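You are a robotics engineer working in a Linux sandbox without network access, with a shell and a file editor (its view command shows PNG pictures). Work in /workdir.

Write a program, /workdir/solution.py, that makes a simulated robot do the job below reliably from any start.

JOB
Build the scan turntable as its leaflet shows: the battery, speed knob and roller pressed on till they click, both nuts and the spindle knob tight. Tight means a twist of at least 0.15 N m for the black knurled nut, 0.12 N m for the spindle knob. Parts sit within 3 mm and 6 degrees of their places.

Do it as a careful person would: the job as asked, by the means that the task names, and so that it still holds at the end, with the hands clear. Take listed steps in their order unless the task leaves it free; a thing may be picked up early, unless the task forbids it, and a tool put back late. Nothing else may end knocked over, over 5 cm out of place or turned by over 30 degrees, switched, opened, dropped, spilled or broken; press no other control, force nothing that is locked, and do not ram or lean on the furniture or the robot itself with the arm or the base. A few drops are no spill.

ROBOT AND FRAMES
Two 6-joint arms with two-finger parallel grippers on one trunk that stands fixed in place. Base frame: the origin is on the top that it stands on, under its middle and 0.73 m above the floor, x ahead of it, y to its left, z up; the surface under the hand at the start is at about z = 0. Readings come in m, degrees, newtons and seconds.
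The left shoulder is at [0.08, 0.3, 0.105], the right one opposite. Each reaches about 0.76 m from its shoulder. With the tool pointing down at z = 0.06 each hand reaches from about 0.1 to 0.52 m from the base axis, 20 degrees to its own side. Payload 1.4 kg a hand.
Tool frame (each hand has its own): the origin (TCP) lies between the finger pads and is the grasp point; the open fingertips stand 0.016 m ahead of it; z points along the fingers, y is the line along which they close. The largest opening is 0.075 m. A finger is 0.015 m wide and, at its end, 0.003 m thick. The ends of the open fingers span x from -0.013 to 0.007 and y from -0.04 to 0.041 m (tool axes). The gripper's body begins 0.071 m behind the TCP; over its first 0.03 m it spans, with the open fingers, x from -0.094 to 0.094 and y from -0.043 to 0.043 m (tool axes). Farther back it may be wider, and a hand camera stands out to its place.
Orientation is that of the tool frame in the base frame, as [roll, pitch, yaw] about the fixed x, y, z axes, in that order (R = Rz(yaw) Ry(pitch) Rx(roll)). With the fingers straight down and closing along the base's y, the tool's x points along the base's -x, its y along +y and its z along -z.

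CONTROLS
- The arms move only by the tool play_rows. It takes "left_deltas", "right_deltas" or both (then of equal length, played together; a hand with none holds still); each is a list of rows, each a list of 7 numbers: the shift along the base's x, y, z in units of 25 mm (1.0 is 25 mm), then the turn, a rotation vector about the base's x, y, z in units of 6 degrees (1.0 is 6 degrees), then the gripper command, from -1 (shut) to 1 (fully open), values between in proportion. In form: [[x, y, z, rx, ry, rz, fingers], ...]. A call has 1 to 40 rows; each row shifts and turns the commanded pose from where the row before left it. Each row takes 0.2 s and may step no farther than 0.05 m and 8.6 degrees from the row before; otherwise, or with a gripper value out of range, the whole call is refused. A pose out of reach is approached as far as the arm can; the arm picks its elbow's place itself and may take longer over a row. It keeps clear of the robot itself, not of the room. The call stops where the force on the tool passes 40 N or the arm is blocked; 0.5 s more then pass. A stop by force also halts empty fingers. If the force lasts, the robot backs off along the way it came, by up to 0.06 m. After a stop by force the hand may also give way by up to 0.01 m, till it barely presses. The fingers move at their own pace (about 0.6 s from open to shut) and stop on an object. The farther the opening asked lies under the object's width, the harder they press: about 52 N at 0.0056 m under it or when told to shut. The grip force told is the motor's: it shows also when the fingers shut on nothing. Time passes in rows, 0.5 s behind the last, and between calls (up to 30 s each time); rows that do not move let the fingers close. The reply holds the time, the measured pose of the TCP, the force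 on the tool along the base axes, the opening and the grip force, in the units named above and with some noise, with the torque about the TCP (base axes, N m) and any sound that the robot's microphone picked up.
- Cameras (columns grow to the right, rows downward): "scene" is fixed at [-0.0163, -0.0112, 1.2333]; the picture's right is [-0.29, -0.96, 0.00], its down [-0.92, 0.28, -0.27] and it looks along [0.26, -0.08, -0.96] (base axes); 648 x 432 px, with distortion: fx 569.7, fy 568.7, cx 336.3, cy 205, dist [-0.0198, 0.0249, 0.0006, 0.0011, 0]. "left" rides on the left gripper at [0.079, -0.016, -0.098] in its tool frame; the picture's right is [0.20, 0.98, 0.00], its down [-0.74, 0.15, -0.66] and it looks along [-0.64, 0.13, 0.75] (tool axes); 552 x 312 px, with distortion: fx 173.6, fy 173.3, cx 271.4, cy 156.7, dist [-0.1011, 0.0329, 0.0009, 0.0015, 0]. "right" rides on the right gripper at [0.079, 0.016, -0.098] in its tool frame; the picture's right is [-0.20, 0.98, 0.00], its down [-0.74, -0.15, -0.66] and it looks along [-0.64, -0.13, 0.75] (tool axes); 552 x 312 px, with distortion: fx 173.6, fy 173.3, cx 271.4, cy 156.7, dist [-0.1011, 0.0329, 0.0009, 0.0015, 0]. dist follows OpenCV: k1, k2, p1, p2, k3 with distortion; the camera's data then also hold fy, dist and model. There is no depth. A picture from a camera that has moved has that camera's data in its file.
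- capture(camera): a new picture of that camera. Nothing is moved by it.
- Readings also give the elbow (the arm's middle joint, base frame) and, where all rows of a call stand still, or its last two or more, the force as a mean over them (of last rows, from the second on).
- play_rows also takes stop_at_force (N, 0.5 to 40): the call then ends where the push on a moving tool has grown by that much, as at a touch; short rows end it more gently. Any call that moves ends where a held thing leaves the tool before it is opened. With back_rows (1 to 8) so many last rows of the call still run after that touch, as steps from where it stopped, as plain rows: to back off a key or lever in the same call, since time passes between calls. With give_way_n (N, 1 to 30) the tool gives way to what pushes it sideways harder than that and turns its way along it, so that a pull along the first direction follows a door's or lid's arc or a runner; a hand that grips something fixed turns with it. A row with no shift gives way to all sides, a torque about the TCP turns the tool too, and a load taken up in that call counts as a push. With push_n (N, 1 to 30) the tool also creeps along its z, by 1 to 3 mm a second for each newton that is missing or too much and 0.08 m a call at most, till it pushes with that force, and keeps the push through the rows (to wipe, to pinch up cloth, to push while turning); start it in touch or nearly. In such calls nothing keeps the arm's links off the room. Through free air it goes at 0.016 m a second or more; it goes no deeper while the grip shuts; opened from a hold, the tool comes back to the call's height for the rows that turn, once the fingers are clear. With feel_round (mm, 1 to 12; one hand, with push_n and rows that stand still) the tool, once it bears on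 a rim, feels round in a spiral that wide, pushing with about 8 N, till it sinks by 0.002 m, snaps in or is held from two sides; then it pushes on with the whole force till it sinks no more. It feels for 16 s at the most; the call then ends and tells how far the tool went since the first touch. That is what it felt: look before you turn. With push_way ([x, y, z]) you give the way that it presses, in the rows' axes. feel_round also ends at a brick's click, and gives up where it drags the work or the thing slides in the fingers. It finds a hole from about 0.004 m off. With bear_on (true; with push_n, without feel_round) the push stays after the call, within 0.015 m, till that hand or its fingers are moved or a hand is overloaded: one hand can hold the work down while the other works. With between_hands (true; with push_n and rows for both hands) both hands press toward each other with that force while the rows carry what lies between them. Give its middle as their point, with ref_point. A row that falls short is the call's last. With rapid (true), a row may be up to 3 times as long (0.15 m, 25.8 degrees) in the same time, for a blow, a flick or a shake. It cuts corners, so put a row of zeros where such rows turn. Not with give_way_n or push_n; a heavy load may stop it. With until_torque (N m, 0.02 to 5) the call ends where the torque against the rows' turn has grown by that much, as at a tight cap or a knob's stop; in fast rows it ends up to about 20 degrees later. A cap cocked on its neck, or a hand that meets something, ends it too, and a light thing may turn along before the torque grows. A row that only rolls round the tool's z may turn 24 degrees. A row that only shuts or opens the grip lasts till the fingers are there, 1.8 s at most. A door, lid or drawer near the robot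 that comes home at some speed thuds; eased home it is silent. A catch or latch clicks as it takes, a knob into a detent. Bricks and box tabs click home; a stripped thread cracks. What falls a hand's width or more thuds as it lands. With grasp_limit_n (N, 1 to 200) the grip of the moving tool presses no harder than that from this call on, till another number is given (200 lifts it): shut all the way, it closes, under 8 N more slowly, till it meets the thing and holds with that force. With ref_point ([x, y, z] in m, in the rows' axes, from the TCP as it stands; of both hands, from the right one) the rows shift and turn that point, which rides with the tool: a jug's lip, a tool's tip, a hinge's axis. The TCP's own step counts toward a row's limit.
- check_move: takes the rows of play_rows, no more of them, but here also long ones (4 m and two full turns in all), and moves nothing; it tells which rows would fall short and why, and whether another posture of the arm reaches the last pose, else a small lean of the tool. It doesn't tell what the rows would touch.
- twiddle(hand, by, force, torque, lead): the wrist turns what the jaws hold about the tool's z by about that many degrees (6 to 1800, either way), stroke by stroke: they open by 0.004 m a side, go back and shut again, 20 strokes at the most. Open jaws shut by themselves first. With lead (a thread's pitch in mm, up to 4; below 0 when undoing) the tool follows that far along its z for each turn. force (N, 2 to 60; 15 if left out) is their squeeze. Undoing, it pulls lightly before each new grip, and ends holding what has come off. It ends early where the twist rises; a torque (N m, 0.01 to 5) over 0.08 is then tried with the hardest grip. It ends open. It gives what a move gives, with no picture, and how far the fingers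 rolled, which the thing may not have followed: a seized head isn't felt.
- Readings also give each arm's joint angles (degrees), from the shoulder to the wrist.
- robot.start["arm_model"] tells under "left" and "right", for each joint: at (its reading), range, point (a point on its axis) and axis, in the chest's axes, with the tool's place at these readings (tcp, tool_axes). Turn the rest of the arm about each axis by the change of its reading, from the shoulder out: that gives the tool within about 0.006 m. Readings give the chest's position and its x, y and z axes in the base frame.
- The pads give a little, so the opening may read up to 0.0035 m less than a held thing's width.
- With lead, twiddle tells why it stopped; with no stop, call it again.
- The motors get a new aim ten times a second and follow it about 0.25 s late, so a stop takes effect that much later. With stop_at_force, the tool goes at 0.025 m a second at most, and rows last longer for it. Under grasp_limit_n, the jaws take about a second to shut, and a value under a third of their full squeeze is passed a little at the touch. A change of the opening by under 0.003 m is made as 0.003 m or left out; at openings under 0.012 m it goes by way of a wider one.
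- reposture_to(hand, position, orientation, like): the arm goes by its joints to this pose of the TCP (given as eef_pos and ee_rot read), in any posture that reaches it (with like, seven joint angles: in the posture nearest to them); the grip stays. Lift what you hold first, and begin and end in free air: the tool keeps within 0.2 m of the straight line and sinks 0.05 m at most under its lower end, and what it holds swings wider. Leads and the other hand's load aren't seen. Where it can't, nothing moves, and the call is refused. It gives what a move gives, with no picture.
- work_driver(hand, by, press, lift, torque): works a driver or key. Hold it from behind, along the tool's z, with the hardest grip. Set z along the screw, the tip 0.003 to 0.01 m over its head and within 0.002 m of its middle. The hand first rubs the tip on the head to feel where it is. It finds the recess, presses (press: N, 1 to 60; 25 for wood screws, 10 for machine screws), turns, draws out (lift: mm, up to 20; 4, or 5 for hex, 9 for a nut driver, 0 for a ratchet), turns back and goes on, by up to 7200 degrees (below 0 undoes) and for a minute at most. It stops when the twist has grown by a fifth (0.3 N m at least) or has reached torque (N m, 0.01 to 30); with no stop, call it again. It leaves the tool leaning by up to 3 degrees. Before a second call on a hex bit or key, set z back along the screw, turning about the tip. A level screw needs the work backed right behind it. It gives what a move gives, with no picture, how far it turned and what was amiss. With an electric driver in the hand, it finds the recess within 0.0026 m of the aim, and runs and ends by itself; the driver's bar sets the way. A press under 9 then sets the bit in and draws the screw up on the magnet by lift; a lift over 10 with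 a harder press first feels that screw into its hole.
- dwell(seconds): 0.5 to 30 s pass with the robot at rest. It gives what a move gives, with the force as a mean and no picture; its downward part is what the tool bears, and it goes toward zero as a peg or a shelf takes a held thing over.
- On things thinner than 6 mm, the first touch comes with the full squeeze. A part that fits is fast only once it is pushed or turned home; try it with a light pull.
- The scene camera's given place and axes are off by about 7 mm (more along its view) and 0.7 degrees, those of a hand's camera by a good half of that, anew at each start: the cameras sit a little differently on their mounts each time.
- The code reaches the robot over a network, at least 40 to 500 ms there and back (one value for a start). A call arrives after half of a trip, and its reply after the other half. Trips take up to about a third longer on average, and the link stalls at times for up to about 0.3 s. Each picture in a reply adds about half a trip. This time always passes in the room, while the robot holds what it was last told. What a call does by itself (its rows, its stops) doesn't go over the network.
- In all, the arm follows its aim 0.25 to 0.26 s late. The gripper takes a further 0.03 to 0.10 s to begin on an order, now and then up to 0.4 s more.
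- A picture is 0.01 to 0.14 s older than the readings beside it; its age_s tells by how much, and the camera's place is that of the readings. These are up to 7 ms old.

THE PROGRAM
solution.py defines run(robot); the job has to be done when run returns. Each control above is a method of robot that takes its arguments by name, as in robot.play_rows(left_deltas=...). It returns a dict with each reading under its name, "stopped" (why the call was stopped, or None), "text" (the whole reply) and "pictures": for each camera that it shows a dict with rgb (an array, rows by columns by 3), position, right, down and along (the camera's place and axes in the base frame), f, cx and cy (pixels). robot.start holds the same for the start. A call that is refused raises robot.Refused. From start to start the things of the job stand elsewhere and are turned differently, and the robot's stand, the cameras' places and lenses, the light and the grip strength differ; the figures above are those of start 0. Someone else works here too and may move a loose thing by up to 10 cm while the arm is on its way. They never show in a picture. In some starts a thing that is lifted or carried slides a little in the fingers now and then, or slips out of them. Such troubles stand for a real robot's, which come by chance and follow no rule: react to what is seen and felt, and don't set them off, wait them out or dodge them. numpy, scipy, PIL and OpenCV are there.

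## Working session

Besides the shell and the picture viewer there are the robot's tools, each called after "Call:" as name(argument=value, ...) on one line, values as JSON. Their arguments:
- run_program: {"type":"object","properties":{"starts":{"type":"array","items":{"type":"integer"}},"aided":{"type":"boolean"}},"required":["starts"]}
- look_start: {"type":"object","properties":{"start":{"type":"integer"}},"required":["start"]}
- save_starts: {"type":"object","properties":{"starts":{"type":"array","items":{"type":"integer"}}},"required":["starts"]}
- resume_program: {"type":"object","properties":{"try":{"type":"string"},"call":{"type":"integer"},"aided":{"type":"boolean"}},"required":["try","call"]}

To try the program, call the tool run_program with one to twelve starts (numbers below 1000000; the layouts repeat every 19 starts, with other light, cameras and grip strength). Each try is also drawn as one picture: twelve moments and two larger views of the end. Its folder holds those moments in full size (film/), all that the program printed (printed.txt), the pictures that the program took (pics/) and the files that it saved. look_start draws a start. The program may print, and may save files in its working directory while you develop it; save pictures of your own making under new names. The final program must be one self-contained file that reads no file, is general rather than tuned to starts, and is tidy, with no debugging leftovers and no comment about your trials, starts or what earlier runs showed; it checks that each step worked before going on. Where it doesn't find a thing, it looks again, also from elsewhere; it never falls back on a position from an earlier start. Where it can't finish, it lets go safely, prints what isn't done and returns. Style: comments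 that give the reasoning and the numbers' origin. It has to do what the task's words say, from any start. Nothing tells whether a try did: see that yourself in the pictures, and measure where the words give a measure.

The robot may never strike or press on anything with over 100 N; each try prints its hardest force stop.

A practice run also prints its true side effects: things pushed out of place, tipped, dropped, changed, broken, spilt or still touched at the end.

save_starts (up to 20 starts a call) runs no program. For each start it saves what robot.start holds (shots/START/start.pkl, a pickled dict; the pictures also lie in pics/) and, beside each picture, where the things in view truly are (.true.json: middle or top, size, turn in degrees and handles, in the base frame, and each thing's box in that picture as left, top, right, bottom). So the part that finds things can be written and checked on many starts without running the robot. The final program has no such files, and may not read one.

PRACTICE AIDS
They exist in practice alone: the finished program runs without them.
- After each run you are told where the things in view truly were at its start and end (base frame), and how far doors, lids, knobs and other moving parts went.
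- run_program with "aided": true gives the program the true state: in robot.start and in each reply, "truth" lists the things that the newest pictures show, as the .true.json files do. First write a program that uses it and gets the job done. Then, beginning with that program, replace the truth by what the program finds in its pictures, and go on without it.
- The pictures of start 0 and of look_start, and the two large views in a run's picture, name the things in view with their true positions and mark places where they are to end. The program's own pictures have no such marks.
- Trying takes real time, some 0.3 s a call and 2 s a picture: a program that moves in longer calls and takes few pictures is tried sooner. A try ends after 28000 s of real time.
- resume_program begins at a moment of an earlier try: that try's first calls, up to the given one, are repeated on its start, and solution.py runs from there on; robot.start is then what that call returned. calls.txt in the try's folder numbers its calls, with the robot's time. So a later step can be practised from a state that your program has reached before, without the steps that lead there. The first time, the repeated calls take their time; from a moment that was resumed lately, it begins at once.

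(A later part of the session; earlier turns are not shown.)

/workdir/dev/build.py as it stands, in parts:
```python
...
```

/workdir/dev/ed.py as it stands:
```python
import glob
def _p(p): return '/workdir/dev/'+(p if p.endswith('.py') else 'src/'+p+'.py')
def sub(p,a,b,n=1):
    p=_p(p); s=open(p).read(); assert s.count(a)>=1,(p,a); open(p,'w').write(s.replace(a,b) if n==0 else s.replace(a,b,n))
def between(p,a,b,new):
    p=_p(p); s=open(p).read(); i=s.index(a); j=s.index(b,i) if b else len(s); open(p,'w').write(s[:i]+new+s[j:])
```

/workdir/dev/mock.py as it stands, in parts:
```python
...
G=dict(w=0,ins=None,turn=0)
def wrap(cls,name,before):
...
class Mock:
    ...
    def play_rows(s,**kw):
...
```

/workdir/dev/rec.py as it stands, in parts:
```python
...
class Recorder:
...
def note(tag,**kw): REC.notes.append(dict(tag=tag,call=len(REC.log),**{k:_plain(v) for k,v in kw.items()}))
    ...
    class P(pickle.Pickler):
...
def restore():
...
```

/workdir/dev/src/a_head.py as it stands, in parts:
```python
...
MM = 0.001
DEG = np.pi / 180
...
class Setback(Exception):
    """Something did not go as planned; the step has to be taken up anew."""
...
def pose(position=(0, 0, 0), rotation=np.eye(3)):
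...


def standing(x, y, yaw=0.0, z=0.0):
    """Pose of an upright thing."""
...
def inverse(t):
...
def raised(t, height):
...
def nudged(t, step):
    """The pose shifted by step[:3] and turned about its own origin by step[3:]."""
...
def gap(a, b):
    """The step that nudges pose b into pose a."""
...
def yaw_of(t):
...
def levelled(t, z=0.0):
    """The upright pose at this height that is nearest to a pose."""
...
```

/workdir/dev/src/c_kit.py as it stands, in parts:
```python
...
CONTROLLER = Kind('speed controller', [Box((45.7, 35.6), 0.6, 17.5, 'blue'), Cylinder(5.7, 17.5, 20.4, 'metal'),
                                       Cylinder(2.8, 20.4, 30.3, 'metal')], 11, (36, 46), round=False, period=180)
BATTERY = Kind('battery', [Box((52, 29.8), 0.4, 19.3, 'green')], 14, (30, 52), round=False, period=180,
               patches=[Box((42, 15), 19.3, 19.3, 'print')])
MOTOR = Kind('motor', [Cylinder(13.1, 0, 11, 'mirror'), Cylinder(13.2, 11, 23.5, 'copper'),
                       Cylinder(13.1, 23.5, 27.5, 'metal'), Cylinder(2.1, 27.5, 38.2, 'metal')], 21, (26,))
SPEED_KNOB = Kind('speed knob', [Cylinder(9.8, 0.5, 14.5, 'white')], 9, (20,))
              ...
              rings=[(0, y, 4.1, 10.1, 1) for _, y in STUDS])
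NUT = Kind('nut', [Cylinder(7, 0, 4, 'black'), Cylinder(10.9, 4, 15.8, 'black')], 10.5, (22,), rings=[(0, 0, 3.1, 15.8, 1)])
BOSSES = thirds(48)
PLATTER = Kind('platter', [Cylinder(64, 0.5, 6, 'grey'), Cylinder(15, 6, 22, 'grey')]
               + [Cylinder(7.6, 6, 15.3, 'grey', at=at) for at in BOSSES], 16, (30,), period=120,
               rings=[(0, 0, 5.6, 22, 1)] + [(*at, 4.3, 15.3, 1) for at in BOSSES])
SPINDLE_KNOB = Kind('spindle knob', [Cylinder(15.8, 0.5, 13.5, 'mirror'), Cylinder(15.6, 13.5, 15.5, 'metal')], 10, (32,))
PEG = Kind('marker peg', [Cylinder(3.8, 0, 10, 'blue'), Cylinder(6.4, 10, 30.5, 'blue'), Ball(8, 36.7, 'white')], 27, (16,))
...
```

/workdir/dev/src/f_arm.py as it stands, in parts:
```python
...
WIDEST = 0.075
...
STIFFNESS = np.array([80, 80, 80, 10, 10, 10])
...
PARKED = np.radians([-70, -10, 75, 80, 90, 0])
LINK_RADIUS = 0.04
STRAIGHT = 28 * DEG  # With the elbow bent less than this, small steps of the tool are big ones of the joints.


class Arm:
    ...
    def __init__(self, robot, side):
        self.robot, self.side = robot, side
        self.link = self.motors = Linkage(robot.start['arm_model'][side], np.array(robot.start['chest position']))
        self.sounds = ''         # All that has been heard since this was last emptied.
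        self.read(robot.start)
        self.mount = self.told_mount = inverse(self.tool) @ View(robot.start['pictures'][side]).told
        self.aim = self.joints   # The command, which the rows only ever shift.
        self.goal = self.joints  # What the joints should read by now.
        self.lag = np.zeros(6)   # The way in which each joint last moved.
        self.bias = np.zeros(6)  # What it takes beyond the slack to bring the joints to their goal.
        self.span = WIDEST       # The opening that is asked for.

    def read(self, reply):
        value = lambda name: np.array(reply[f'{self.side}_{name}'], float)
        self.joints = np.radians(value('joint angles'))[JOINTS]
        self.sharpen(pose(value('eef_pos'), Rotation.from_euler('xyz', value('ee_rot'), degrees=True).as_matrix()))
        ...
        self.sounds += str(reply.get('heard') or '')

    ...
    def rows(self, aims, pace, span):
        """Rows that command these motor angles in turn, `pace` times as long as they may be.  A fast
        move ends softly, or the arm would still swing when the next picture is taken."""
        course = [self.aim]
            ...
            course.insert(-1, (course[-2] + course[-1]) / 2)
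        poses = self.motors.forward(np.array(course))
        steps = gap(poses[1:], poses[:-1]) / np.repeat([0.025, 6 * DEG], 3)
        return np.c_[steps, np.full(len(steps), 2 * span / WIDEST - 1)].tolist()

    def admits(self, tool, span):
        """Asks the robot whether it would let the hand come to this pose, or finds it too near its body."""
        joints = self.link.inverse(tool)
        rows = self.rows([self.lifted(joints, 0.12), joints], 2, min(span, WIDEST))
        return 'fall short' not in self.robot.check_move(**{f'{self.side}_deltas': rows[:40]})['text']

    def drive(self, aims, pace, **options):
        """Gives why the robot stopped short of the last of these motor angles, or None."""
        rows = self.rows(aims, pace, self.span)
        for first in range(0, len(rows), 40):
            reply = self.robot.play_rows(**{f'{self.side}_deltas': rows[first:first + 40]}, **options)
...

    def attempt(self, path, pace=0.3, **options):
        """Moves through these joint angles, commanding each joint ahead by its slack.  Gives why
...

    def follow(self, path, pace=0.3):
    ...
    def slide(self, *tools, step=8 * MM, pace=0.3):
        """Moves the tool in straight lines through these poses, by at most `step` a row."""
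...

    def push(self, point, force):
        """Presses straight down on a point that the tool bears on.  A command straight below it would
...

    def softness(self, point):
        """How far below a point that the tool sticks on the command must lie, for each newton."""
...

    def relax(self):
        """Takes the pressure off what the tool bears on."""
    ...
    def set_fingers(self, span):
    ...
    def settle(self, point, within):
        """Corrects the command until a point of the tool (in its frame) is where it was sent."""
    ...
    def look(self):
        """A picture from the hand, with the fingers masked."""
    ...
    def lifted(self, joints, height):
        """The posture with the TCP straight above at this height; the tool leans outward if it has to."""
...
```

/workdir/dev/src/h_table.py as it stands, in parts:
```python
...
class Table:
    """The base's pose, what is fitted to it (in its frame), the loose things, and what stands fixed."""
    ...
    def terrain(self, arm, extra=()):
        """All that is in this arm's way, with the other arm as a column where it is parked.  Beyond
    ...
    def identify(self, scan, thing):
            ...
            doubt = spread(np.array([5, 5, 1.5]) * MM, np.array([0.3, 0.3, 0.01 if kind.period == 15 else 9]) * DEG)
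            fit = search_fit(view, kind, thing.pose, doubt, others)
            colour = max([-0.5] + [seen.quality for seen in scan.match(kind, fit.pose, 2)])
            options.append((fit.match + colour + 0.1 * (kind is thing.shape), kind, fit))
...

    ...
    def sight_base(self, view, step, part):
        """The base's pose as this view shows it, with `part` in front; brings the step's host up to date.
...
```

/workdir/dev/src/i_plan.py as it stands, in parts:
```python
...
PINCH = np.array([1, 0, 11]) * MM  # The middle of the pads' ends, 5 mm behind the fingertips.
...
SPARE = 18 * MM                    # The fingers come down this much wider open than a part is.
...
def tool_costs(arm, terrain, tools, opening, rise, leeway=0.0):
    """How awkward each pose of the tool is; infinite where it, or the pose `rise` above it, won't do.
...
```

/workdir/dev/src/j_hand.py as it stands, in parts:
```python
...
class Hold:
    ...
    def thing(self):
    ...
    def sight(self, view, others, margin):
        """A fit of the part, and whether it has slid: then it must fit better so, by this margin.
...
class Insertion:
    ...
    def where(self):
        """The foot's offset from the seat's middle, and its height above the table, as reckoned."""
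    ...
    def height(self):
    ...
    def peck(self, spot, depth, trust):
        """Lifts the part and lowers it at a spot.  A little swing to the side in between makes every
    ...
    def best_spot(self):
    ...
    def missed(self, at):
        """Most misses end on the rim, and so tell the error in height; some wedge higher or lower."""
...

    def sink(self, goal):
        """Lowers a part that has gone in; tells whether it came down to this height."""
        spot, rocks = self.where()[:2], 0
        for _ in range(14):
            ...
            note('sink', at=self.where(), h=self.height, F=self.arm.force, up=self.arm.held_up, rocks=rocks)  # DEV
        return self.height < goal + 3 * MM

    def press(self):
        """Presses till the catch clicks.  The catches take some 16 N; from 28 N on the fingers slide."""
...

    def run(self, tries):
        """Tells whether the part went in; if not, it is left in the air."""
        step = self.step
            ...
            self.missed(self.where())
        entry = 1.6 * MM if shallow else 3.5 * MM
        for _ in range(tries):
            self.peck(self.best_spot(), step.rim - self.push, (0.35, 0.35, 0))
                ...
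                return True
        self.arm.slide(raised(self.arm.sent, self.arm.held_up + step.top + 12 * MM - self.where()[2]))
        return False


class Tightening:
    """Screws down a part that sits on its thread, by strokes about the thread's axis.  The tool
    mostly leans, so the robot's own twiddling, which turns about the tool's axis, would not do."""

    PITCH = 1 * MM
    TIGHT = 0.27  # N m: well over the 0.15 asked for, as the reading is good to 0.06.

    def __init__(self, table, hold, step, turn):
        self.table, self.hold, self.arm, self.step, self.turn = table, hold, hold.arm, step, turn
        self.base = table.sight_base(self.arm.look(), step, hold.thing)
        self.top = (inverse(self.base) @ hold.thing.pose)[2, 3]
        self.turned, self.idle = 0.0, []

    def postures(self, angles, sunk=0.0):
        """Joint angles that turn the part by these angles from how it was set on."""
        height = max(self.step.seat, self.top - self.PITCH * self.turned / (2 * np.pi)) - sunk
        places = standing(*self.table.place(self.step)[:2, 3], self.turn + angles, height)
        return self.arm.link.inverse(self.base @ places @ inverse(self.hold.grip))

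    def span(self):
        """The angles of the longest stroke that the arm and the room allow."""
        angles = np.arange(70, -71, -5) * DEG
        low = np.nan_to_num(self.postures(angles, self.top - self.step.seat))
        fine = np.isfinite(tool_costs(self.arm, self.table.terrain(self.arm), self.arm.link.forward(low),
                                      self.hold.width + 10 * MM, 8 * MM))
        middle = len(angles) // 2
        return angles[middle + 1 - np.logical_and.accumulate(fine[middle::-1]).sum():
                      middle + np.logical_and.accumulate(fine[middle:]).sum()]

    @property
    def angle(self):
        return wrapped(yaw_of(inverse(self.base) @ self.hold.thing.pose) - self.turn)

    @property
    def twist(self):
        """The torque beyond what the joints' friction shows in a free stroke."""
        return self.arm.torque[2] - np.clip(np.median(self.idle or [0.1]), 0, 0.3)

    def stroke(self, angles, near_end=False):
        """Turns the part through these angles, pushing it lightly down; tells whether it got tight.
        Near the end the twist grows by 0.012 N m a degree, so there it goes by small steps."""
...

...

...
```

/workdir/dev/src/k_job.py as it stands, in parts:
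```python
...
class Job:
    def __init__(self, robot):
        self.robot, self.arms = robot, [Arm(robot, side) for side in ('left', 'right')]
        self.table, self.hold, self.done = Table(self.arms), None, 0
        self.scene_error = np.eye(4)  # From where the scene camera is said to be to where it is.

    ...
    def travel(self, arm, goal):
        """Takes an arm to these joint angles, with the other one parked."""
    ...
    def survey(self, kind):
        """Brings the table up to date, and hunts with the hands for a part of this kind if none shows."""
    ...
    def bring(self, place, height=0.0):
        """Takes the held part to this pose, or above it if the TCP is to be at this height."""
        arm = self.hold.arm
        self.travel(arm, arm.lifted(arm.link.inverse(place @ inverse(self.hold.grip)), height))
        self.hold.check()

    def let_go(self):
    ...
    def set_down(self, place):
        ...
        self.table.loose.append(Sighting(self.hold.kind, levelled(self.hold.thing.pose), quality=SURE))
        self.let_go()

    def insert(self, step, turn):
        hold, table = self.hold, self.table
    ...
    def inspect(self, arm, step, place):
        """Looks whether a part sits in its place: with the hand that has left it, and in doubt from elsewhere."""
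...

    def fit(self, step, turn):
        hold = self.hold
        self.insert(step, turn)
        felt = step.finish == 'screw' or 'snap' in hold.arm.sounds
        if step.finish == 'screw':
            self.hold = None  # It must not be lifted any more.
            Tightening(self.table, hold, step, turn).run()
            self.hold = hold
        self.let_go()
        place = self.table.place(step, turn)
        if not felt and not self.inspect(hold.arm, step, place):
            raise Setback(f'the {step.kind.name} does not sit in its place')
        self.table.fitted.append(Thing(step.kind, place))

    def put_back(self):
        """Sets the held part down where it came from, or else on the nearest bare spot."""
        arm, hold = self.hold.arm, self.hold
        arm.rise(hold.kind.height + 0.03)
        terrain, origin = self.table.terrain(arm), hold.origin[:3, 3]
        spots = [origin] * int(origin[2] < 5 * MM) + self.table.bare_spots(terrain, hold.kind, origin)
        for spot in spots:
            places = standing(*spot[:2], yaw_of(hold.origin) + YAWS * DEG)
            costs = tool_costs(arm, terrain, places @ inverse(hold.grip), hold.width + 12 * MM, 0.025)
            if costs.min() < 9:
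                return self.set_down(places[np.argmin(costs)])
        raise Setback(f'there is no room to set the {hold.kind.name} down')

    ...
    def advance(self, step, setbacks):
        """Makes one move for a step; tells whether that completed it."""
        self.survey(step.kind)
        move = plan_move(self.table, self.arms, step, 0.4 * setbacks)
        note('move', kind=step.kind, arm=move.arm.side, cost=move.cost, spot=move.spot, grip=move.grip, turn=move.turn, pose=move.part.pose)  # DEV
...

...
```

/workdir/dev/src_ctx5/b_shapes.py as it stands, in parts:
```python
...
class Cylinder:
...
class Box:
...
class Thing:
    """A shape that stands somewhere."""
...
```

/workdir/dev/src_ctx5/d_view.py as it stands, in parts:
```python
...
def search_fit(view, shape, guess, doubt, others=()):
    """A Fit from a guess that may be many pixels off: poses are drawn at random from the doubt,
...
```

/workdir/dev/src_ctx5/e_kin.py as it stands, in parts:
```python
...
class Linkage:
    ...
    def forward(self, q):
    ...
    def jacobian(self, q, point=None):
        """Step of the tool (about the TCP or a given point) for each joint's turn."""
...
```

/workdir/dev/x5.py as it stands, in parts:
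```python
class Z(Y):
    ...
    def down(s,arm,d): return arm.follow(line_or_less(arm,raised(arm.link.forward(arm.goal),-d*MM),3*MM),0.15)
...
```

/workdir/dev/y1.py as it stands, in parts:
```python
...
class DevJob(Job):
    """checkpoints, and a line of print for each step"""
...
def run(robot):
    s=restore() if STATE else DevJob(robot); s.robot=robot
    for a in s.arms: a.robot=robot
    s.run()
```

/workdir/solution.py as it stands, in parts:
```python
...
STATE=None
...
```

View /workdir/v/a.png

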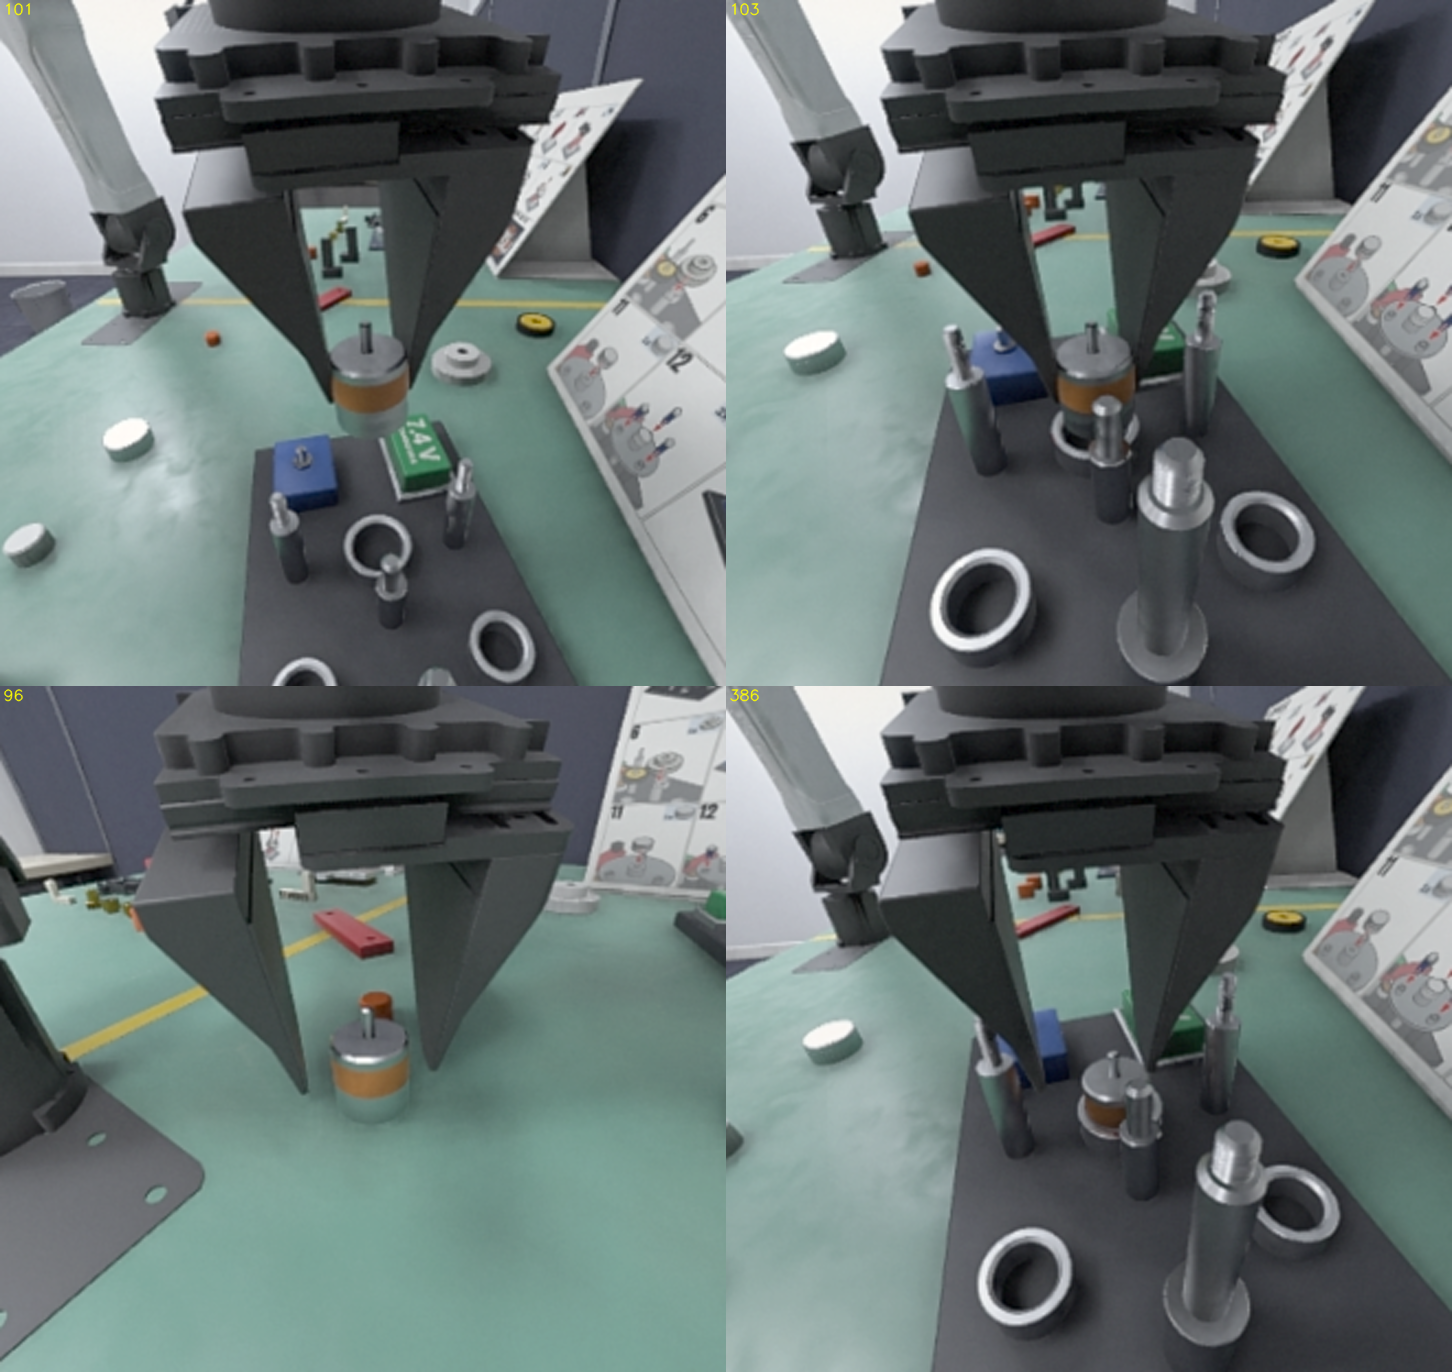

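```bash
cd /workdir/dev
python - <<'E'
from ed import *
# rows: follow the robot's rounding
sub('f_arm',"LINK_RADIUS = 0.04\n","LINK_RADIUS = 0.04\nROW_UNITS = np.repeat([25 * MM, 6 * DEG], 3)\nROW_GRAIN = np.repeat([0.1 * MM, 0.01 * DEG], 3)  # The robot rounds each row so; unheeded, that adds up to centimetres.\n")
sub('f_arm',"""        self.aim = self.joints   # The command, which the rows only ever shift.
        self.goal = self.joints  # What the joints should read by now.
        self.lag = np.zeros(6)   # The way in which each joint last moved.
        self.bias""","""        self.take_stand()
        self.bias""")
sub('f_arm',"""    def read(self, reply):
""","""    def take_stand(self):
        \"\"\"At first and after each stop, the robot's command is where the arm stands.\"\"\"
        self.command = self.motors.forward(self.joints)  # The rows only ever shift it.
        self.aim = self.joints   # The same as motor angles.
        self.goal = self.joints  # What the joints should read by now.
        self.lag = np.zeros(6)   # The way in which each joint last moved.

    def read(self, reply):
""")
between('f_arm',"        poses = self.motors.forward(np.array(course))\n","    def admits(","""        rows, command = [], self.command
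        for tool in self.motors.forward(np.array(course[1:])):
            step = np.round(gap(tool, command) / ROW_GRAIN) * ROW_GRAIN
            command = nudged(command, step)
            rows.append([*map(float, step / ROW_UNITS), 2 * span / WIDEST - 1])
        return rows, command

""")
sub('f_arm','''"""Rows that command these motor angles in turn, `pace` times as long as they may be.  A fast
        move ends softly, or the arm would still swing when the next picture is taken."""''','''"""Rows that command these motor angles in turn, `pace` times as long as they may be, and the
        command after them.  A fast move ends softly, or the arm would swing in the next picture."""''')
sub('f_arm',"rows = self.rows([self.lifted(joints, 0.12), joints], 2, min(span, WIDEST))","rows, _ = self.rows([self.lifted(joints, 0.12), joints], 2, min(span, WIDEST))")
between('f_arm',"        rows = self.rows(aims, pace, self.span)\n","    def attempt(","""        rows, command = self.rows(aims, pace, self.span)
        for first in range(0, len(rows), 40):
            reply = self.robot.play_rows(**{f'{self.side}_deltas': rows[first:first + 40]}, **options)
            self.read(reply)
            if reply['stopped'] or 'out of reach' in reply['text']:
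                self.take_stand()
                return reply['stopped'] or 'out of reach'
        self.command, self.aim = command, aims[-1]
        return None

""")
between('f_arm',"    def push(self, point, force):","    def softness(",'''    def pressing(self, joints, point, force):
        """The goals with which these postures press straight down on a point that the tool bears on.  A
        goal straight below it would also push sideways, as the wrist is so much softer than the arm."""
        goals = joints - force * self.link.jacobian(joints, point[None])[..., 2, :] / STIFFNESS
        return np.clip(goals, self.link.low + 2 * DEG, self.link.high - 2 * DEG)

    def push(self, point, force):
        self.follow([self.pressing(self.joints, point, force)] * 3, 0.2)

''')
# grips higher, so that the fingertips stay clear of rings and frames
sub('c_kit',"Cylinder(2.8, 20.4, 30.3, 'metal')], 11,","Cylinder(2.8, 20.4, 30.3, 'metal')], 12.5,")
sub('c_kit',"[Box((52, 29.8), 0.4, 19.3, 'green')], 14,","[Box((52, 29.8), 0.4, 19.3, 'green')], 15.5,")
sub('c_kit',"Cylinder(2.1, 27.5, 38.2, 'metal')], 21,","Cylinder(2.1, 27.5, 38.2, 'metal')], 24,")
sub('c_kit',"Cylinder(10.9, 4, 15.8, 'black')], 10.5,","Cylinder(10.9, 4, 15.8, 'black')], 12,")
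sub('c_kit',"for at in BOSSES], 16, (30,)","for at in BOSSES], 17.5, (30,)")
sub('c_kit',"Cylinder(15.6, 13.5, 15.5, 'metal')], 10,","Cylinder(15.6, 13.5, 15.5, 'metal')], 11.5,")
# insertion
sub('j_hand','''    def sink(self, goal):
        """Lowers a part that has gone in; tells whether it came down to this height."""''','''    def sink(self, goal):
        """Lowers a part that has gone in; tells whether it came down to within 6 mm of this height.
        Fingertips that land beside it may keep it that high, and then it slides home when let go."""''')
sub('j_hand',"return self.height < goal + 3 * MM","return self.height < goal + 6 * MM")
between('j_hand',"        entry = 1.6 * MM if shallow else 3.5 * MM\n","        self.arm.slide(raised(self.arm.sent, self.arm.held_up","""        entry, jams = 1.6 * MM if shallow else 3.5 * MM, 0
        for _ in range(tries):
            self.peck(self.best_spot(), step.rim - self.push, (0.35, 0.35, 0))
            if self.height > step.rim - entry and not self.clicked:
                self.missed(self.where())
            elif step.finish == 'screw' or self.finish():
                return True
            elif (jams := jams + 1) == 2:
                break
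""")
sub('j_hand','''    def run(self, tries):
''','''    def finish(self):
        if self.step.finish == 'click':
            return self.clicked or self.sink(self.step.seat + 3 * MM) and self.press()
        return self.sink(self.step.seat)

    def run(self, tries):
''')
between('j_hand',"class Tightening:",None,'''class Tightening:
    """Screws down a part that sits on its thread, by strokes about the thread's axis.  The tool
    mostly leans, so the robot's own twiddling, which turns about the tool's axis, would not do."""

    PITCH = 1 * MM
    TIGHT = 0.27  # N m: well over the 0.15 asked for, as friction adds up to 0.1 to the reading.
    PRESS = 8     # N: by its weight alone the base holds only 0.3 N m before it turns along.

    def __init__(self, table, hold, step, turn):
        self.table, self.hold, self.arm, self.step, self.turn = table, hold, hold.arm, step, turn
        self.base = table.sight_base(self.arm.look(), step, hold.thing)
        self.top, self.turned = (inverse(self.base) @ hold.thing.pose)[2, 3], 0.0
        self.angles = self.span()
        if len(self.angles) < 7:
            raise Setback(f'there is no room to turn the {hold.kind.name}')

    @property
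    def place(self):
        """The part's pose on the base, sunk by its turns so far; the threads are 6 to 7 mm long."""
        return levelled(self.table.place(self.step, self.turn), self.top - min(self.PITCH * self.turned / (2 * np.pi), 7 * MM))

    @property
    def axis(self):
        return (self.base @ self.place)[:3, 3]

    @property
    def angle(self):
        return yaw_of(inverse(self.base @ self.place) @ self.hold.thing.pose)

    def tools(self, angles):
        """The tool's poses that turn the part by these angles from how it was set on."""
        return self.base @ self.place @ standing(0, 0, angles) @ inverse(self.hold.grip)

    def span(self):
        """The angles of the longest stroke that the arm and the room allow."""
        angles = np.arange(70, -76, -5) * DEG
        fine = np.isfinite(tool_costs(self.arm, self.table.terrain(self.arm), raised(self.tools(angles), self.step.seat - self.top),
                                      self.hold.width + SPARE, 8 * MM, 2 * MM))
        middle = np.argmin(np.abs(angles))
        return angles[middle + 1 - np.logical_and.accumulate(fine[middle::-1]).sum():
                      middle + np.logical_and.accumulate(fine[middle:]).sum()]

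    def wring(self, angles, pace, **options):
        """Presses the part down and turns it through these angles; tells whether the twist ended that."""
        arm, start = self.arm, self.angle
        arm.push(self.axis, self.PRESS)
        stop = arm.attempt(arm.pressing(arm.link.inverse(self.tools(angles)), self.axis, self.PRESS), pace, **options)
        self.turned += max(0.0, start - self.angle)
        note('stroke', stop=stop, T=arm.torque[2], F=arm.force, reached=self.angle, at=(inverse(self.base @ self.table.place(self.step)) @ self.hold.thing.pose)[:3, 3], w=arm.opening)  # DEV
        if stop and 'torque' not in stop:
            raise Setback(stop)
        return bool(stop)

    def stroke(self):
        """Tells whether the part got tight.  A stop by the twist slackens the arm, so the twist is then
        measured at rest, 7 degrees farther on; it grows by 0.012 N m a degree."""
        for _ in range(6):
            ahead = self.angles[:-1][self.angles[:-1] < self.angle - 2 * DEG]
            if not len(ahead) or not self.wring(ahead, 0.8, until_torque=0.3):
                break
            self.wring(np.full(4, self.angle - 7 * DEG), 0.3)
            if self.arm.torque[2] > self.TIGHT:
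                return True
        return False

    def take_anew(self, look):
        """Lets go, turns the hand back and grips again; tells whether the part was there."""
        arm, hold, here = self.arm, self.hold, self.angle
        arm.relax()
        arm.span = hold.width + SPARE
        arm.follow([arm.goal] * 2 + [*arm.link.inverse(self.tools(np.r_[here, self.angles[self.angles > here][::-1]]))], 0.8)
        if look:
            self.base = self.table.sight_base(arm.look(), self.step, Thing(hold.kind, self.base @ self.place))
            arm.slide(self.tools(self.angles[0]))
        arm.settle(PINCH, 1.5 * MM)
        arm.set_fingers(0)
        return abs(arm.opening - hold.width) < 1.5 * MM

    def run(self):
        """Tells whether the part got tight.  If not, it is not on its thread."""
        holding = self.arm.span == 0
        for count in itertools.count():
            if holding and self.stroke():
                return True
            if self.turned > 12 * 2 * np.pi or count > 200:  # The threads have about six turns.
                return False
            holding = self.take_anew(count % 5 == 4) or self.take_anew(True)
            if not holding:
                return False
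''')
sub('k_job',"self.table, self.hold, self.done = Table(self.arms), None, 0","self.table, self.done = Table(self.arms), 0\n        self.hold = self.thread = None  # The part that is being carried, or else screwed down.")
between('k_job',"    def fit(self, step, turn):","    def put_back(",'''    def fit(self, step, turn):
        arm, place = self.hold.arm, self.table.place(step, turn)
        self.insert(step, turn)
        if step.finish == 'screw':
            self.thread, self.hold = Tightening(self.table, self.hold, step, turn), None
            return self.tighten()
        self.let_go()
        if 'snap' not in arm.sounds and not self.inspect(arm, step, place):
            raise Setback(f'the {step.kind.name} does not sit in its place')
        self.table.fitted.append(Thing(step.kind, place))

    def tighten(self):
        """Screws down the part that is on its thread; after a setback the hand has to go back to it."""
        thread, hold, arm = self.thread, self.thread.hold, self.thread.arm
        if arm.span > 0:
            arm.span = hold.width + SPARE
            self.travel(arm, arm.link.inverse(raised(thread.tools(0.0), 20 * MM)))
            thread.sight()
        tight = thread.run()
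        self.thread, self.hold = None, hold
        if not tight:
            raise Setback(f'the {hold.kind.name} is not on its thread')
        self.let_go()
        self.table.fitted.append(Thing(hold.kind, self.table.place(thread.step)))

''')
sub('j_hand',"""            self.base = self.table.sight_base(arm.look(), self.step, Thing(hold.kind, self.base @ self.place))
""","""            self.sight()
""")
sub('j_hand','''    def span(self):
''','''    def sight(self):
        self.base = self.table.sight_base(self.arm.look(), self.step, Thing(self.hold.kind, self.base @ self.place))

    def span(self):
''')
sub('k_job','''        self.survey(step.kind)
        move = plan_move''','''        if self.thread:
            self.tighten()
            return True
        self.survey(step.kind)
        move = plan_move''')
sub('k_job',"        arm, place = self.hold.arm, self.table.place(step, turn)\n        self.insert(step, turn)\n","        arm = self.hold.arm\n        self.insert(step, turn)\n")
sub('k_job',"        self.let_go()\n        if 'snap' not in","        self.let_go()\n        place = self.table.place(step, turn)\n        if 'snap' not in")
# a part on the mat is looked for at the mat's height
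sub('h_table',"""            fit = search_fit(view, kind, thing.pose, doubt, others)
            colour""","""            fit = search_fit(view, kind, levelled(thing.pose) if thing.pose[2, 3] < 7 * MM else thing.pose, doubt, others)
            colour""")
sub('y1.py',"    s=restore() if STATE else DevJob(robot); s.robot=robot\n    for a in s.arms: a.robot=robot\n","""    s=restore() if STATE else DevJob(robot); s.robot=robot
    for a in s.arms: a.robot=robot
    if not hasattr(s,'thread'):  # old checkpoint
        s.thread=None
        for a in s.arms:
            a.command=a.motors.forward(a.aim); a.follow(a.lifted(a.joints,0.17)); P=a.motors.forward(a.joints)
            a.read(robot.reposture_to(hand=a.side,position=P[:3,3].tolist(),orientation=Rotation.from_matrix(P[:3,:3]).as_euler('xyz',degrees=True).tolist(),like=np.insert(np.degrees(a.joints),2,0).tolist())); a.take_stand(); a.command=P
""")
E
cat mock.py
```

```text
"""kinematic stand-in with perfect sight, to catch crashes and planning gaps before a real run"""
import os; os.environ['OMP_NUM_THREADS']='1'; os.environ['OPENBLAS_NUM_THREADS']='1'
import sys,pickle,json,glob,numpy as np
sys.path.insert(0,'/workdir'); import importlib; S=importlib.import_module('solution')
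class F:
    def __init__(s,view,shape,guess,doubt,*a,**k): s.pose,s.doubt,s.match,s.count=guess,doubt,.9,100
S.Fit=S.search_fit=F; S.Calibration.learn=lambda s,v:True; S.checkpoint=lambda o:0
def _stock(s,view):
    s.overview=type('O',(),dict(is_bare=lambda *a:True))()
    if not hasattr(s,'once'): s.once=1; s.loose=[S.Sighting(S.TNAME[t['name']],S.standing(*t['centre'][:2],np.radians(t['yaw']))) for t in M.truth if t['name'] in S.TNAME]
def _exam(s,view,c):
    for t in s.loose: t.worth,t.doubt=1.5,np.eye(6)
S.Table.take_stock=_stock; S.Table.examine=_exam; S.find_base=lambda *a:[S.standing(*b['centre'][:2],np.radians(b['yaw'])) for b in M.truth if 'base' in b['name']][0]
S.Table.chart=lambda s,v:setattr(s,'fixtures',S.MAST.pieces+S.find_leaflets(v,s.base))
G=dict(w=0,ins=None,turn=0)
def wrap(cls,name,before):
    f=getattr(cls,name)
    def g(s,*a,**k): before(s,*a); return f(s,*a,**k)
    setattr(cls,name,g)
def on_pick(s,move):
    G.update(w=move.width-.002,ins=None,turn=0); M.truth[:]=[t for t in M.truth if np.hypot(*(np.array(t['centre'][:2])-move.part.pose[:2,3]))>.01]
wrap(S.Job,'pick',on_pick); wrap(S.Insertion,'run',lambda s,*a:G.update(ins=s,n=0)); wrap(S.Insertion,'peck',lambda s,*a:G.update(n=G['n']+1)); wrap(S.Job,'let_go',lambda s:G.update(ins=None))
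class Mock:
    Refused=ValueError
    def __init__(s,st):
        s.start=pickle.load(open(f'/workdir/shots/{st}/start.pkl','rb')); s.truth=[]
        for f in sorted(glob.glob(f'/workdir/shots/{st}/pics/*.true.json'))[::-1]: s.truth+=[t for t in json.load(open(f))['things'] if not any(t['centre']==u['centre'] for u in s.truth)]
        b=[t for t in s.truth if 'base' in t['name']][0]; s.r=dict(s.start); s.start['truth']=[]
        for n,k in S.TNAME.items():   # the lists are cut at 16: put what is missing on free spots
            for _ in range(sum(st.kind is k for st in S.STEPS)-sum(t['name']==n for t in s.truth)):
                p=max(([x,y] for x in np.arange(.15,.45,.03) for y in np.arange(-.5,.2,.03)),key=lambda p:min(np.hypot(p[0]-t['centre'][0],p[1]-t['centre'][1])-max(t['size'][:2])*.6 for t in s.truth))
                s.truth.append(dict(name=n,centre=p+[0],yaw=0,tilt=0,foot_top_z=[0,.02],size=[.02]*3))
        s.k={d:S.Arm(s,d) for d in('left','right')}; s.T={d:a.tool for d,a in s.k.items()}
    def play_rows(s,**kw):
        s.r['heard']=None; s.r['stopped']=None
        for d in s.T:
            if d+'_deltas' not in kw: continue
            for row in kw[d+'_deltas']:
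                st=np.array(row[:6])*np.repeat([.025,6*S.DEG],3); assert S.length(st[:3])<=.05 and S.length(st[3:])<=8.6*S.DEG,row
                s.T[d]=S.nudged(s.T[d],st); s.r[d+'_opening']=max(G['w'],(row[6]+1)/2*.075)
                if row[6]==-1 and 'until_torque' in kw: G['turn']-=st[5]
            T=s.T[d]; I=G['ins']; f=0
            if I:
                floor=I.step.rim if G['n']<3 else I.step.rim-.003 if I.step.finish=='screw' and not G['turn'] else I.step.seat
                pen=max(0,floor-(T@I.hold.grip)[2,3]); T=S.raised(T,pen); f=pen*600
                if f>16: s.r['heard']='snap'
            s.r[d+'_wrist_force']=[0,0,f]; s.r[d+'_ft_torque']=[0,0,.05+.5*(G['turn']>38 and 'until_torque' in kw)]
            s.r[d+'_eef_pos']=T[:3,3]; s.r[d+'_ee_rot']=S.Rotation.from_matrix(T[:3,:3]).as_euler('xyz',degrees=True); s.r[d+'_joint angles']=np.insert(np.degrees(s.k[d].motors.inverse(T)),2,0); s.__dict__.setdefault('M',{})[d]=T
        return dict(s.r,pictures={})
    def check_move(s,**k): return dict(text='')
    def capture(s,camera):
        p=dict(s.start['pictures'][camera])
        if camera!='scene':
            C=s.M[camera]@s.k[camera].told_mount; p.update(position=C[:3,3],right=C[:3,0],down=C[:3,1],along=C[:3,2])
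        return dict(pictures={camera:p},truth=s.truth)
if __name__=='__main__':
    os.chdir('/tmp'); S.SLACK=S.SLACK*0
    for st in sys.argv[1:]: print('== start',st); M=Mock(int(st)); S.run(M)
```

```bash
cd /workdir/dev; python - <<'E'
from ed import *
sub('j_hand',"self.hold.width + SPARE, 8 * MM, 2 * MM))","self.hold.width + SPARE, 8 * MM, 1 * MM))")
sub('j_hand',"""            if not holding:
                return False
""","""            if self.arm.opening < 8 * MM:  # No more than the bare thread.
                return False
            if not holding:
                raise Setback(f'the fingers do not close well on the {self.hold.kind.name}')
""")
sub('mock.py',"if row[6]==-1 and 'until_torque' in kw: G['turn']-=st[5]","if row[6]==-1 and 'until_torque' in kw:\n                    G['turn']-=st[5]\n                    if G['turn']>38: s.r['stopped']='torque grew'; break")
sub('mock.py',"G['turn']>38 and 'until_torque' in kw)]","G['turn']>38 and 'until_torque' not in kw)]\n            if s.r['stopped']: s.T[d]=T")
sub('mock.py',"G.update(ins=None))\n","G.update(ins=None)); wrap(S.Job,'tighten',lambda s:G.update(ins=None))\n")
E
python build.py y1.py && time python mock.py 3 9 2>&1 | cut -c1-900
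```

```text
2214 lines
== start 3
38 ller l p2 m90; 59 tery l p2; 81 otor r p2 m90; 103 knob l p2; 126 ller r p2; 149 dler l p2 m90; 171 drum r p2 m90; 196 post r p2 m90; 218 post r p2 m90; 240 post r p2 m90; 262 idge l p2 m90; 284 nut r p2 s18 T0.55; 395 nut r p2 s18 T0.55; 506 tter r p2 m90; 529 knob r p2 s18 T0.55; 640  peg r p2 m90; 662  peg r p2 m90; 684  peg r p2 m90; wall 12 calls 708 sim 0
== start 9
38 ller l p2 m90; 59 tery l p2; 82 otor r p2 m90; 104 knob l p2; 127 ller l p2; [160 0] route lacks 9
150 dler l p2 m90; 172 drum l p2 m90; 195 post r p2 m90; 217 post r p2 m90; 239 post r p2 m90; 261 idge l p2 m90; 283 nut r p2 s18 T0.55; 394 nut r p2 s23 T0.55; 532 tter r p2 m90; 555 knob r p2 s18 T0.55; [666 0] route lacks 6
666  peg r p2 m90; 688  peg r p2 m90; 710  peg l p2 m90; wall 12 calls 734 sim 0
real	0m25.074s
user	0m22.426s
sys	0m2.630s
```

Call:
run_program(starts=[0,5,8,12], aided=true)

```text
start 0: the program ran to its end; ended at 1997 s after 886 calls; force stops 0; side effects: none; picture: runs/027_start0/film.png
truly, at the start (base frame, m): turntable base middle [0.411, -0.223, 0.048], turned -89.0 degrees; speed controller middle [0.357, 0.08, 0.016], turned 65.0 degrees; can motor middle [0.303, -0.127, 0.02], turned 64.0 degrees; idler wheel middle [0.458, -0.037, 0.006], turned 33.0 degrees; drum wheel middle [0.156, -0.215, 0.011], turned -170.0 degrees; ball post middle [0.256, -0.313, 0.026], turned -135.0 degrees; ball post middle [0.371, -0.6, 0.026], turned -52.0 degrees; ball post middle [0.095, -0.484, 0.026], turned -30.0 degrees; motor bridge middle [0.099, -0.07, 0.005], turned 170.0 degrees; scan platter middle [0.51, -0.577, 0.011], turned 52.0 degrees; marker peg middle [0.174, -0.319, 0.022], turned -54.0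 degrees; marker peg middle [0.411, -0.417, 0.022], turned 166.0 degrees; marker peg middle [0.295, -0.345, 0.022], turned -113.0 degrees; battery pack middle [0.482, 0.1, 0.01], turned 107.0 degrees; speed knob middle [0.286, -0.05, 0.008], turned 57.0 degrees; drive roller middle [0.326, -0.021, 0.007], turned -130.0 degrees
truly, at the end (base frame, m): turntable base middle [0.409, -0.223, 0.048], turned -89.0 degrees; speed controller middle [0.375, -0.136, 0.03], turned 91.0 degrees; idler wheel middle [0.41, -0.225, 0.05], turned 19.0 degrees; ball post middle [0.452, -0.252, 0.04], turned 22.0 degrees; ball post middle [0.369, -0.252, 0.04], turned 2.0 degrees; motor bridge middle [0.409, -0.195, 0.063], turned 91.0 degrees; scan platter middle [0.41, -0.276, 0.077], turned 145.0 degrees; marker peg middle [0.454, -0.256, 0.095], turned 109.0 degrees; marker peg middle [0.371, -0.248, 0.094], turned 176.0 degrees; marker peg middle [0.406, -0.323, 0.094], turned -56.0 degrees; battery pack middle [0.446, -0.135, 0.024], turned 90.0 degrees; speed knob middle [0.375, -0.136, 0.043], turned 43.0 degrees; black knurled nut middle [0.452, -0.194, 0.076], turned 121.0 degrees; black knurled nut middle [0.366, -0.195, 0.076], turned 172.0 degrees; spindle knob middle [0.41, -0.275, 0.097], turned -26.0 degrees; brass pinion middle [0.267, 0.5, 0.012], turned -90.0 degrees
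39 ller r p2 m92; 60 tery l p2; 88 otor r p4 m55,74; 117 knob r p1; 142 ller r p2; 169 dler r p1 m85; 191 drum r p1 m83; 216 post r p1 m76; 239 post r p2 m76; 262 post r p1 m72; 319 idge r p2 m92; 344 nut r p2 s26 T0.33; 476 nut r p2 s18 T0.36; 597 tter r p1 m77; Trying anew: the spindle knob does not go into its place.
Trying anew: stopped in row 4 (right hand): the held thing left the tool; the commanded pose is now the measured one.
622 knob rr p29 s18 T0.53; 809  peg r p1 m90; 834  peg r p4 m91; 862  peg r p1 m81; wall 1402 calls 886 sim 1997

start 5: the program ran to its end; ended at 1491 s after 732 calls; force stops 0; side effects: none; picture: runs/027_start5/film.png
truly, at the start (base frame, m): turntable base middle [0.407, -0.045, 0.048], turned -90.0 degrees; speed controller middle [0.135, 0.088, 0.016], turned -122.0 degrees; can motor middle [0.562, 0.263, 0.02], turned 62.0 degrees; idler wheel middle [0.111, 0.176, 0.006], turned 120.0 degrees; drum wheel middle [0.47, 0.299, 0.011], turned 84.0 degrees; ball post middle [0.503, -0.354, 0.026], turned 107.0 degrees; ball post middle [0.131, -0.163, 0.026], turned 23.0 degrees; ball post middle [0.287, -0.409, 0.026], turned -159.0 degrees; motor bridge middle [0.426, 0.144, 0.005], turned 104.0 degrees; scan platter middle [0.453, -0.258, 0.011], turned 0.0 degrees; marker peg middle [0.192, -0.109, 0.022], turned 37.0 degrees; marker peg middle [0.381, -0.414, 0.022], turned -42.0 degrees; battery pack middle [0.324, 0.326, 0.01], turned 18.0 degrees; speed knob middle [0.134, -0.014, 0.008], turned 86.0 degrees; drive roller middle [0.24, -0.113, 0.007], turned 139.0 degrees; black knurled nut middle [0.289, -0.117, 0.008], turned -160.0 degrees
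truly, at the end (base frame, m): turntable base middle [0.419, -0.038, 0.048], turned -93.0 degrees; speed controller middle [0.389, 0.051, 0.03], turned -93.0 degrees; idler wheel middle [0.419, -0.039, 0.05], turned 72.0 degrees; drum wheel middle [0.417, -0.09, 0.055], turned 82.0 degrees; ball post middle [0.459, -0.068, 0.04], turned 178.0 degrees; ball post middle [0.376, -0.064, 0.04], turned 111.0 degrees; ball post middle [0.414, -0.138, 0.04], turned 79.0 degrees; motor bridge middle [0.42, -0.01, 0.063], turned 87.0 degrees; scan platter middle [0.417, -0.09, 0.077], turned 28.0 degrees; marker peg middle [0.192, -0.109, 0.022], turned 37.0 degrees; marker peg middle [0.221, -0.361, 0.022], turned 28.0 degrees; marker peg middle [0.381, -0.414, 0.022], turned -42.0 degrees; battery pack middle [0.461, 0.048, 0.024], turned -92.0 degrees; speed knob middle [0.389, 0.051, 0.043], turned 98.0 degrees; black knurled nut middle [0.377, -0.007, 0.076], turned -116.0 degrees; black knurled nut middle [0.463, -0.011, 0.076], turned -91.0 degrees
[50 132] route lacks 3
41 ller r p1 m88; 61 tery l p2; 86 otor l p1 m69,63,63; 122 knob l p1; 148 ller r p1; [224 367] route lacks 7
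170 dler r p1 m78; 236 drum l p1 m78; 258 post r p17 m77; 304 post r p2 m82; 330 post r p1 m78; 353 idge l p2 r1 m91; 377 nut r p4 s20 T0.29; 505 nut r p2 s18 T0.32; 656 tter r p1 m83; Trying anew: stopped in row 1 (right hand): the held thing left the tool; the commanded pose is now the measured one.
Trying anew: the spindle knob is not on its thread.
Trying anew: no grip takes the spindle knob to its place.
Trying anew: no grip takes the spindle knob to its place.
678 knob r p7 s1 T0.08; GAVE UP
wall 1088 calls 732 sim 1490

start 8: the program ran to its end; ended at 349 s after 143 calls; force stops 0; side effects: none; picture: runs/027_start8/film.png
truly, at the start (base frame, m): turntable base middle [0.44, -0.065, 0.048], turned -90.0 degrees; speed controller middle [0.329, 0.174, 0.016], turned 8.0 degrees; can motor middle [0.303, 0.304, 0.02], turned 13.0 degrees; idler wheel middle [0.481, 0.264, 0.006], turned -87.0 degrees; drum wheel middle [0.415, 0.116, 0.011], turned 40.0 degrees; ball post middle [0.269, -0.454, 0.026], turned -42.0 degrees; ball post middle [0.147, -0.25, 0.026], turned -76.0 degrees; ball post middle [0.308, -0.042, 0.026], turned -175.0 degrees; motor bridge middle [0.128, -0.11, 0.005], turned -177.0 degrees; scan platter middle [0.443, -0.274, 0.011], turned -88.0 degrees; marker peg middle [0.256, -0.056, 0.022], turned -170.0 degrees; marker peg middle [0.231, -0.206, 0.022], turned -110.0 degrees; marker peg middle [0.308, -0.191, 0.022], turned 95.0 degrees; battery pack middle [0.296, 0.238, 0.01], turned 3.0 degrees; speed knob middle [0.251, 0.117, 0.008], turned 179.0 degrees; drive roller middle [0.245, -0.016, 0.007], turned -75.0 degrees
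truly, at the end (base frame, m): turntable base middle [0.44, -0.065, 0.048], turned -90.0 degrees; speed controller middle [0.406, 0.022, 0.03], turned -90.0 degrees; can motor middle [0.303, 0.304, 0.02], turned 13.0 degrees; idler wheel middle [0.481, 0.264, 0.006], turned -87.0 degrees; drum wheel middle [0.415, 0.116, 0.011], turned 40.0 degrees; ball post middle [0.269, -0.454, 0.026], turned -42.0 degrees; ball post middle [0.147, -0.25, 0.026], turned -76.0 degrees; ball post middle [0.308, -0.042, 0.026], turned -175.0 degrees; motor bridge middle [0.128, -0.11, 0.005], turned -177.0 degrees; scan platter middle [0.443, -0.274, 0.011], turned -88.0 degrees; marker peg middle [0.256, -0.056, 0.022], turned -170.0 degrees; marker peg middle [0.231, -0.206, 0.022], turned -110.0 degrees; marker peg middle [0.308, -0.191, 0.022], turned 95.0 degrees; battery pack middle [0.299, 0.232, 0.01], turned 153.0 degrees; speed knob middle [0.251, 0.117, 0.008], turned 179.0 degrees; drive roller middle [0.245, -0.016, 0.007], turned -75.0 degrees
40 ller l p2 r1 m92; Trying anew: the base is not where it was.
Trying anew: the battery is not where it was seen.
Trying anew: out of reach.
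Trying anew: out of reach.
63 tery ll p0; GAVE UP
wall 227 calls 143 sim 349

start 12: the program ran to its end; ended at 2111 s after 924 calls; force stops 0; side effects: none; picture: runs/027_start12/film.png
truly, at the start (base frame, m): turntable base middle [0.396, -0.008, 0.048], turned -88.0 degrees; speed controller middle [0.488, 0.322, 0.016], turned 72.0 degrees; can motor middle [0.274, -0.019, 0.02], turned 1.0 degrees; idler wheel middle [0.398, 0.408, 0.006], turned 79.0 degrees; drum wheel middle [0.17, 0.075, 0.011], turned -25.0 degrees; ball post middle [0.199, -0.256, 0.026], turned 163.0 degrees; ball post middle [0.22, -0.088, 0.026], turned -120.0 degrees; ball post middle [0.157, -0.205, 0.026], turned -11.0 degrees; motor bridge middle [0.271, 0.342, 0.005], turned 155.0 degrees; scan platter middle [0.467, -0.225, 0.011], turned -90.0 degrees; marker peg middle [0.18, -0.164, 0.022], turned 115.0 degrees; marker peg middle [0.226, -0.011, 0.022], turned -87.0 degrees; marker peg middle [0.331, -0.355, 0.022], turned 169.0 degrees; battery pack middle [0.409, 0.274, 0.01], turned 82.0 degrees; speed knob middle [0.26, 0.219, 0.008], turned -170.0 degrees; drive roller middle [0.295, -0.09, 0.007], turned 44.0 degrees
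truly, at the end (base frame, m): turntable base middle [0.392, -0.008, 0.048], turned -90.0 degrees; speed controller middle [0.358, 0.079, 0.03], turned -90.0 degrees; can motor middle [0.392, 0.021, 0.034], turned -43.0 degrees; idler wheel middle [0.392, -0.009, 0.05], turned -25.0 degrees; drum wheel middle [0.393, -0.06, 0.055], turned -23.0 degrees; ball post middle [0.434, -0.035, 0.04], turned -26.0 degrees; motor bridge middle [0.391, 0.021, 0.063], turned 91.0 degrees; scan platter middle [0.393, -0.06, 0.077], turned -89.0 degrees; marker peg middle [0.394, -0.107, 0.094], turned -20.0 degrees; marker peg middle [0.434, -0.035, 0.094], turned -116.0 degrees; marker peg middle [0.351, -0.036, 0.094], turned -100.0 degrees; battery pack middle [0.43, 0.08, 0.024], turned -90.0 degrees; speed knob middle [0.358, 0.079, 0.043], turned -34.0 degrees; black knurled nut middle [0.349, 0.021, 0.076], turned 5.0 degrees; black knurled nut middle [0.435, 0.021, 0.076], turned 24.0 degrees; spindle knob middle [0.393, -0.06, 0.097], turned -103.0 degrees
40 ller l p1 m93; 61 tery l p2; 84 otor l p13 m83; 127 knob l p3; 151 ller l p9; 189 dler l p1 m84; 213 drum r p1 m79; 239 post r p1 m75; [272 554] route lacks 5
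260 post l p3 m84; 285 post r p1 m78; 307 idge l p1 m85; 330 nut l p3 s20 T0.30; 448 nut l p2 s19 T0.32; 569 tter r p1 m79; Trying anew: the spindle knob does not go into its place.
Trying anew: the spindle knob does not go into its place.
592 knob rrr p66 s18 T0.58; 850  peg r p1 m86; 873  peg r p4 m89; 899  peg r p1 m94; wall 1550 calls 924 sim 2111
```

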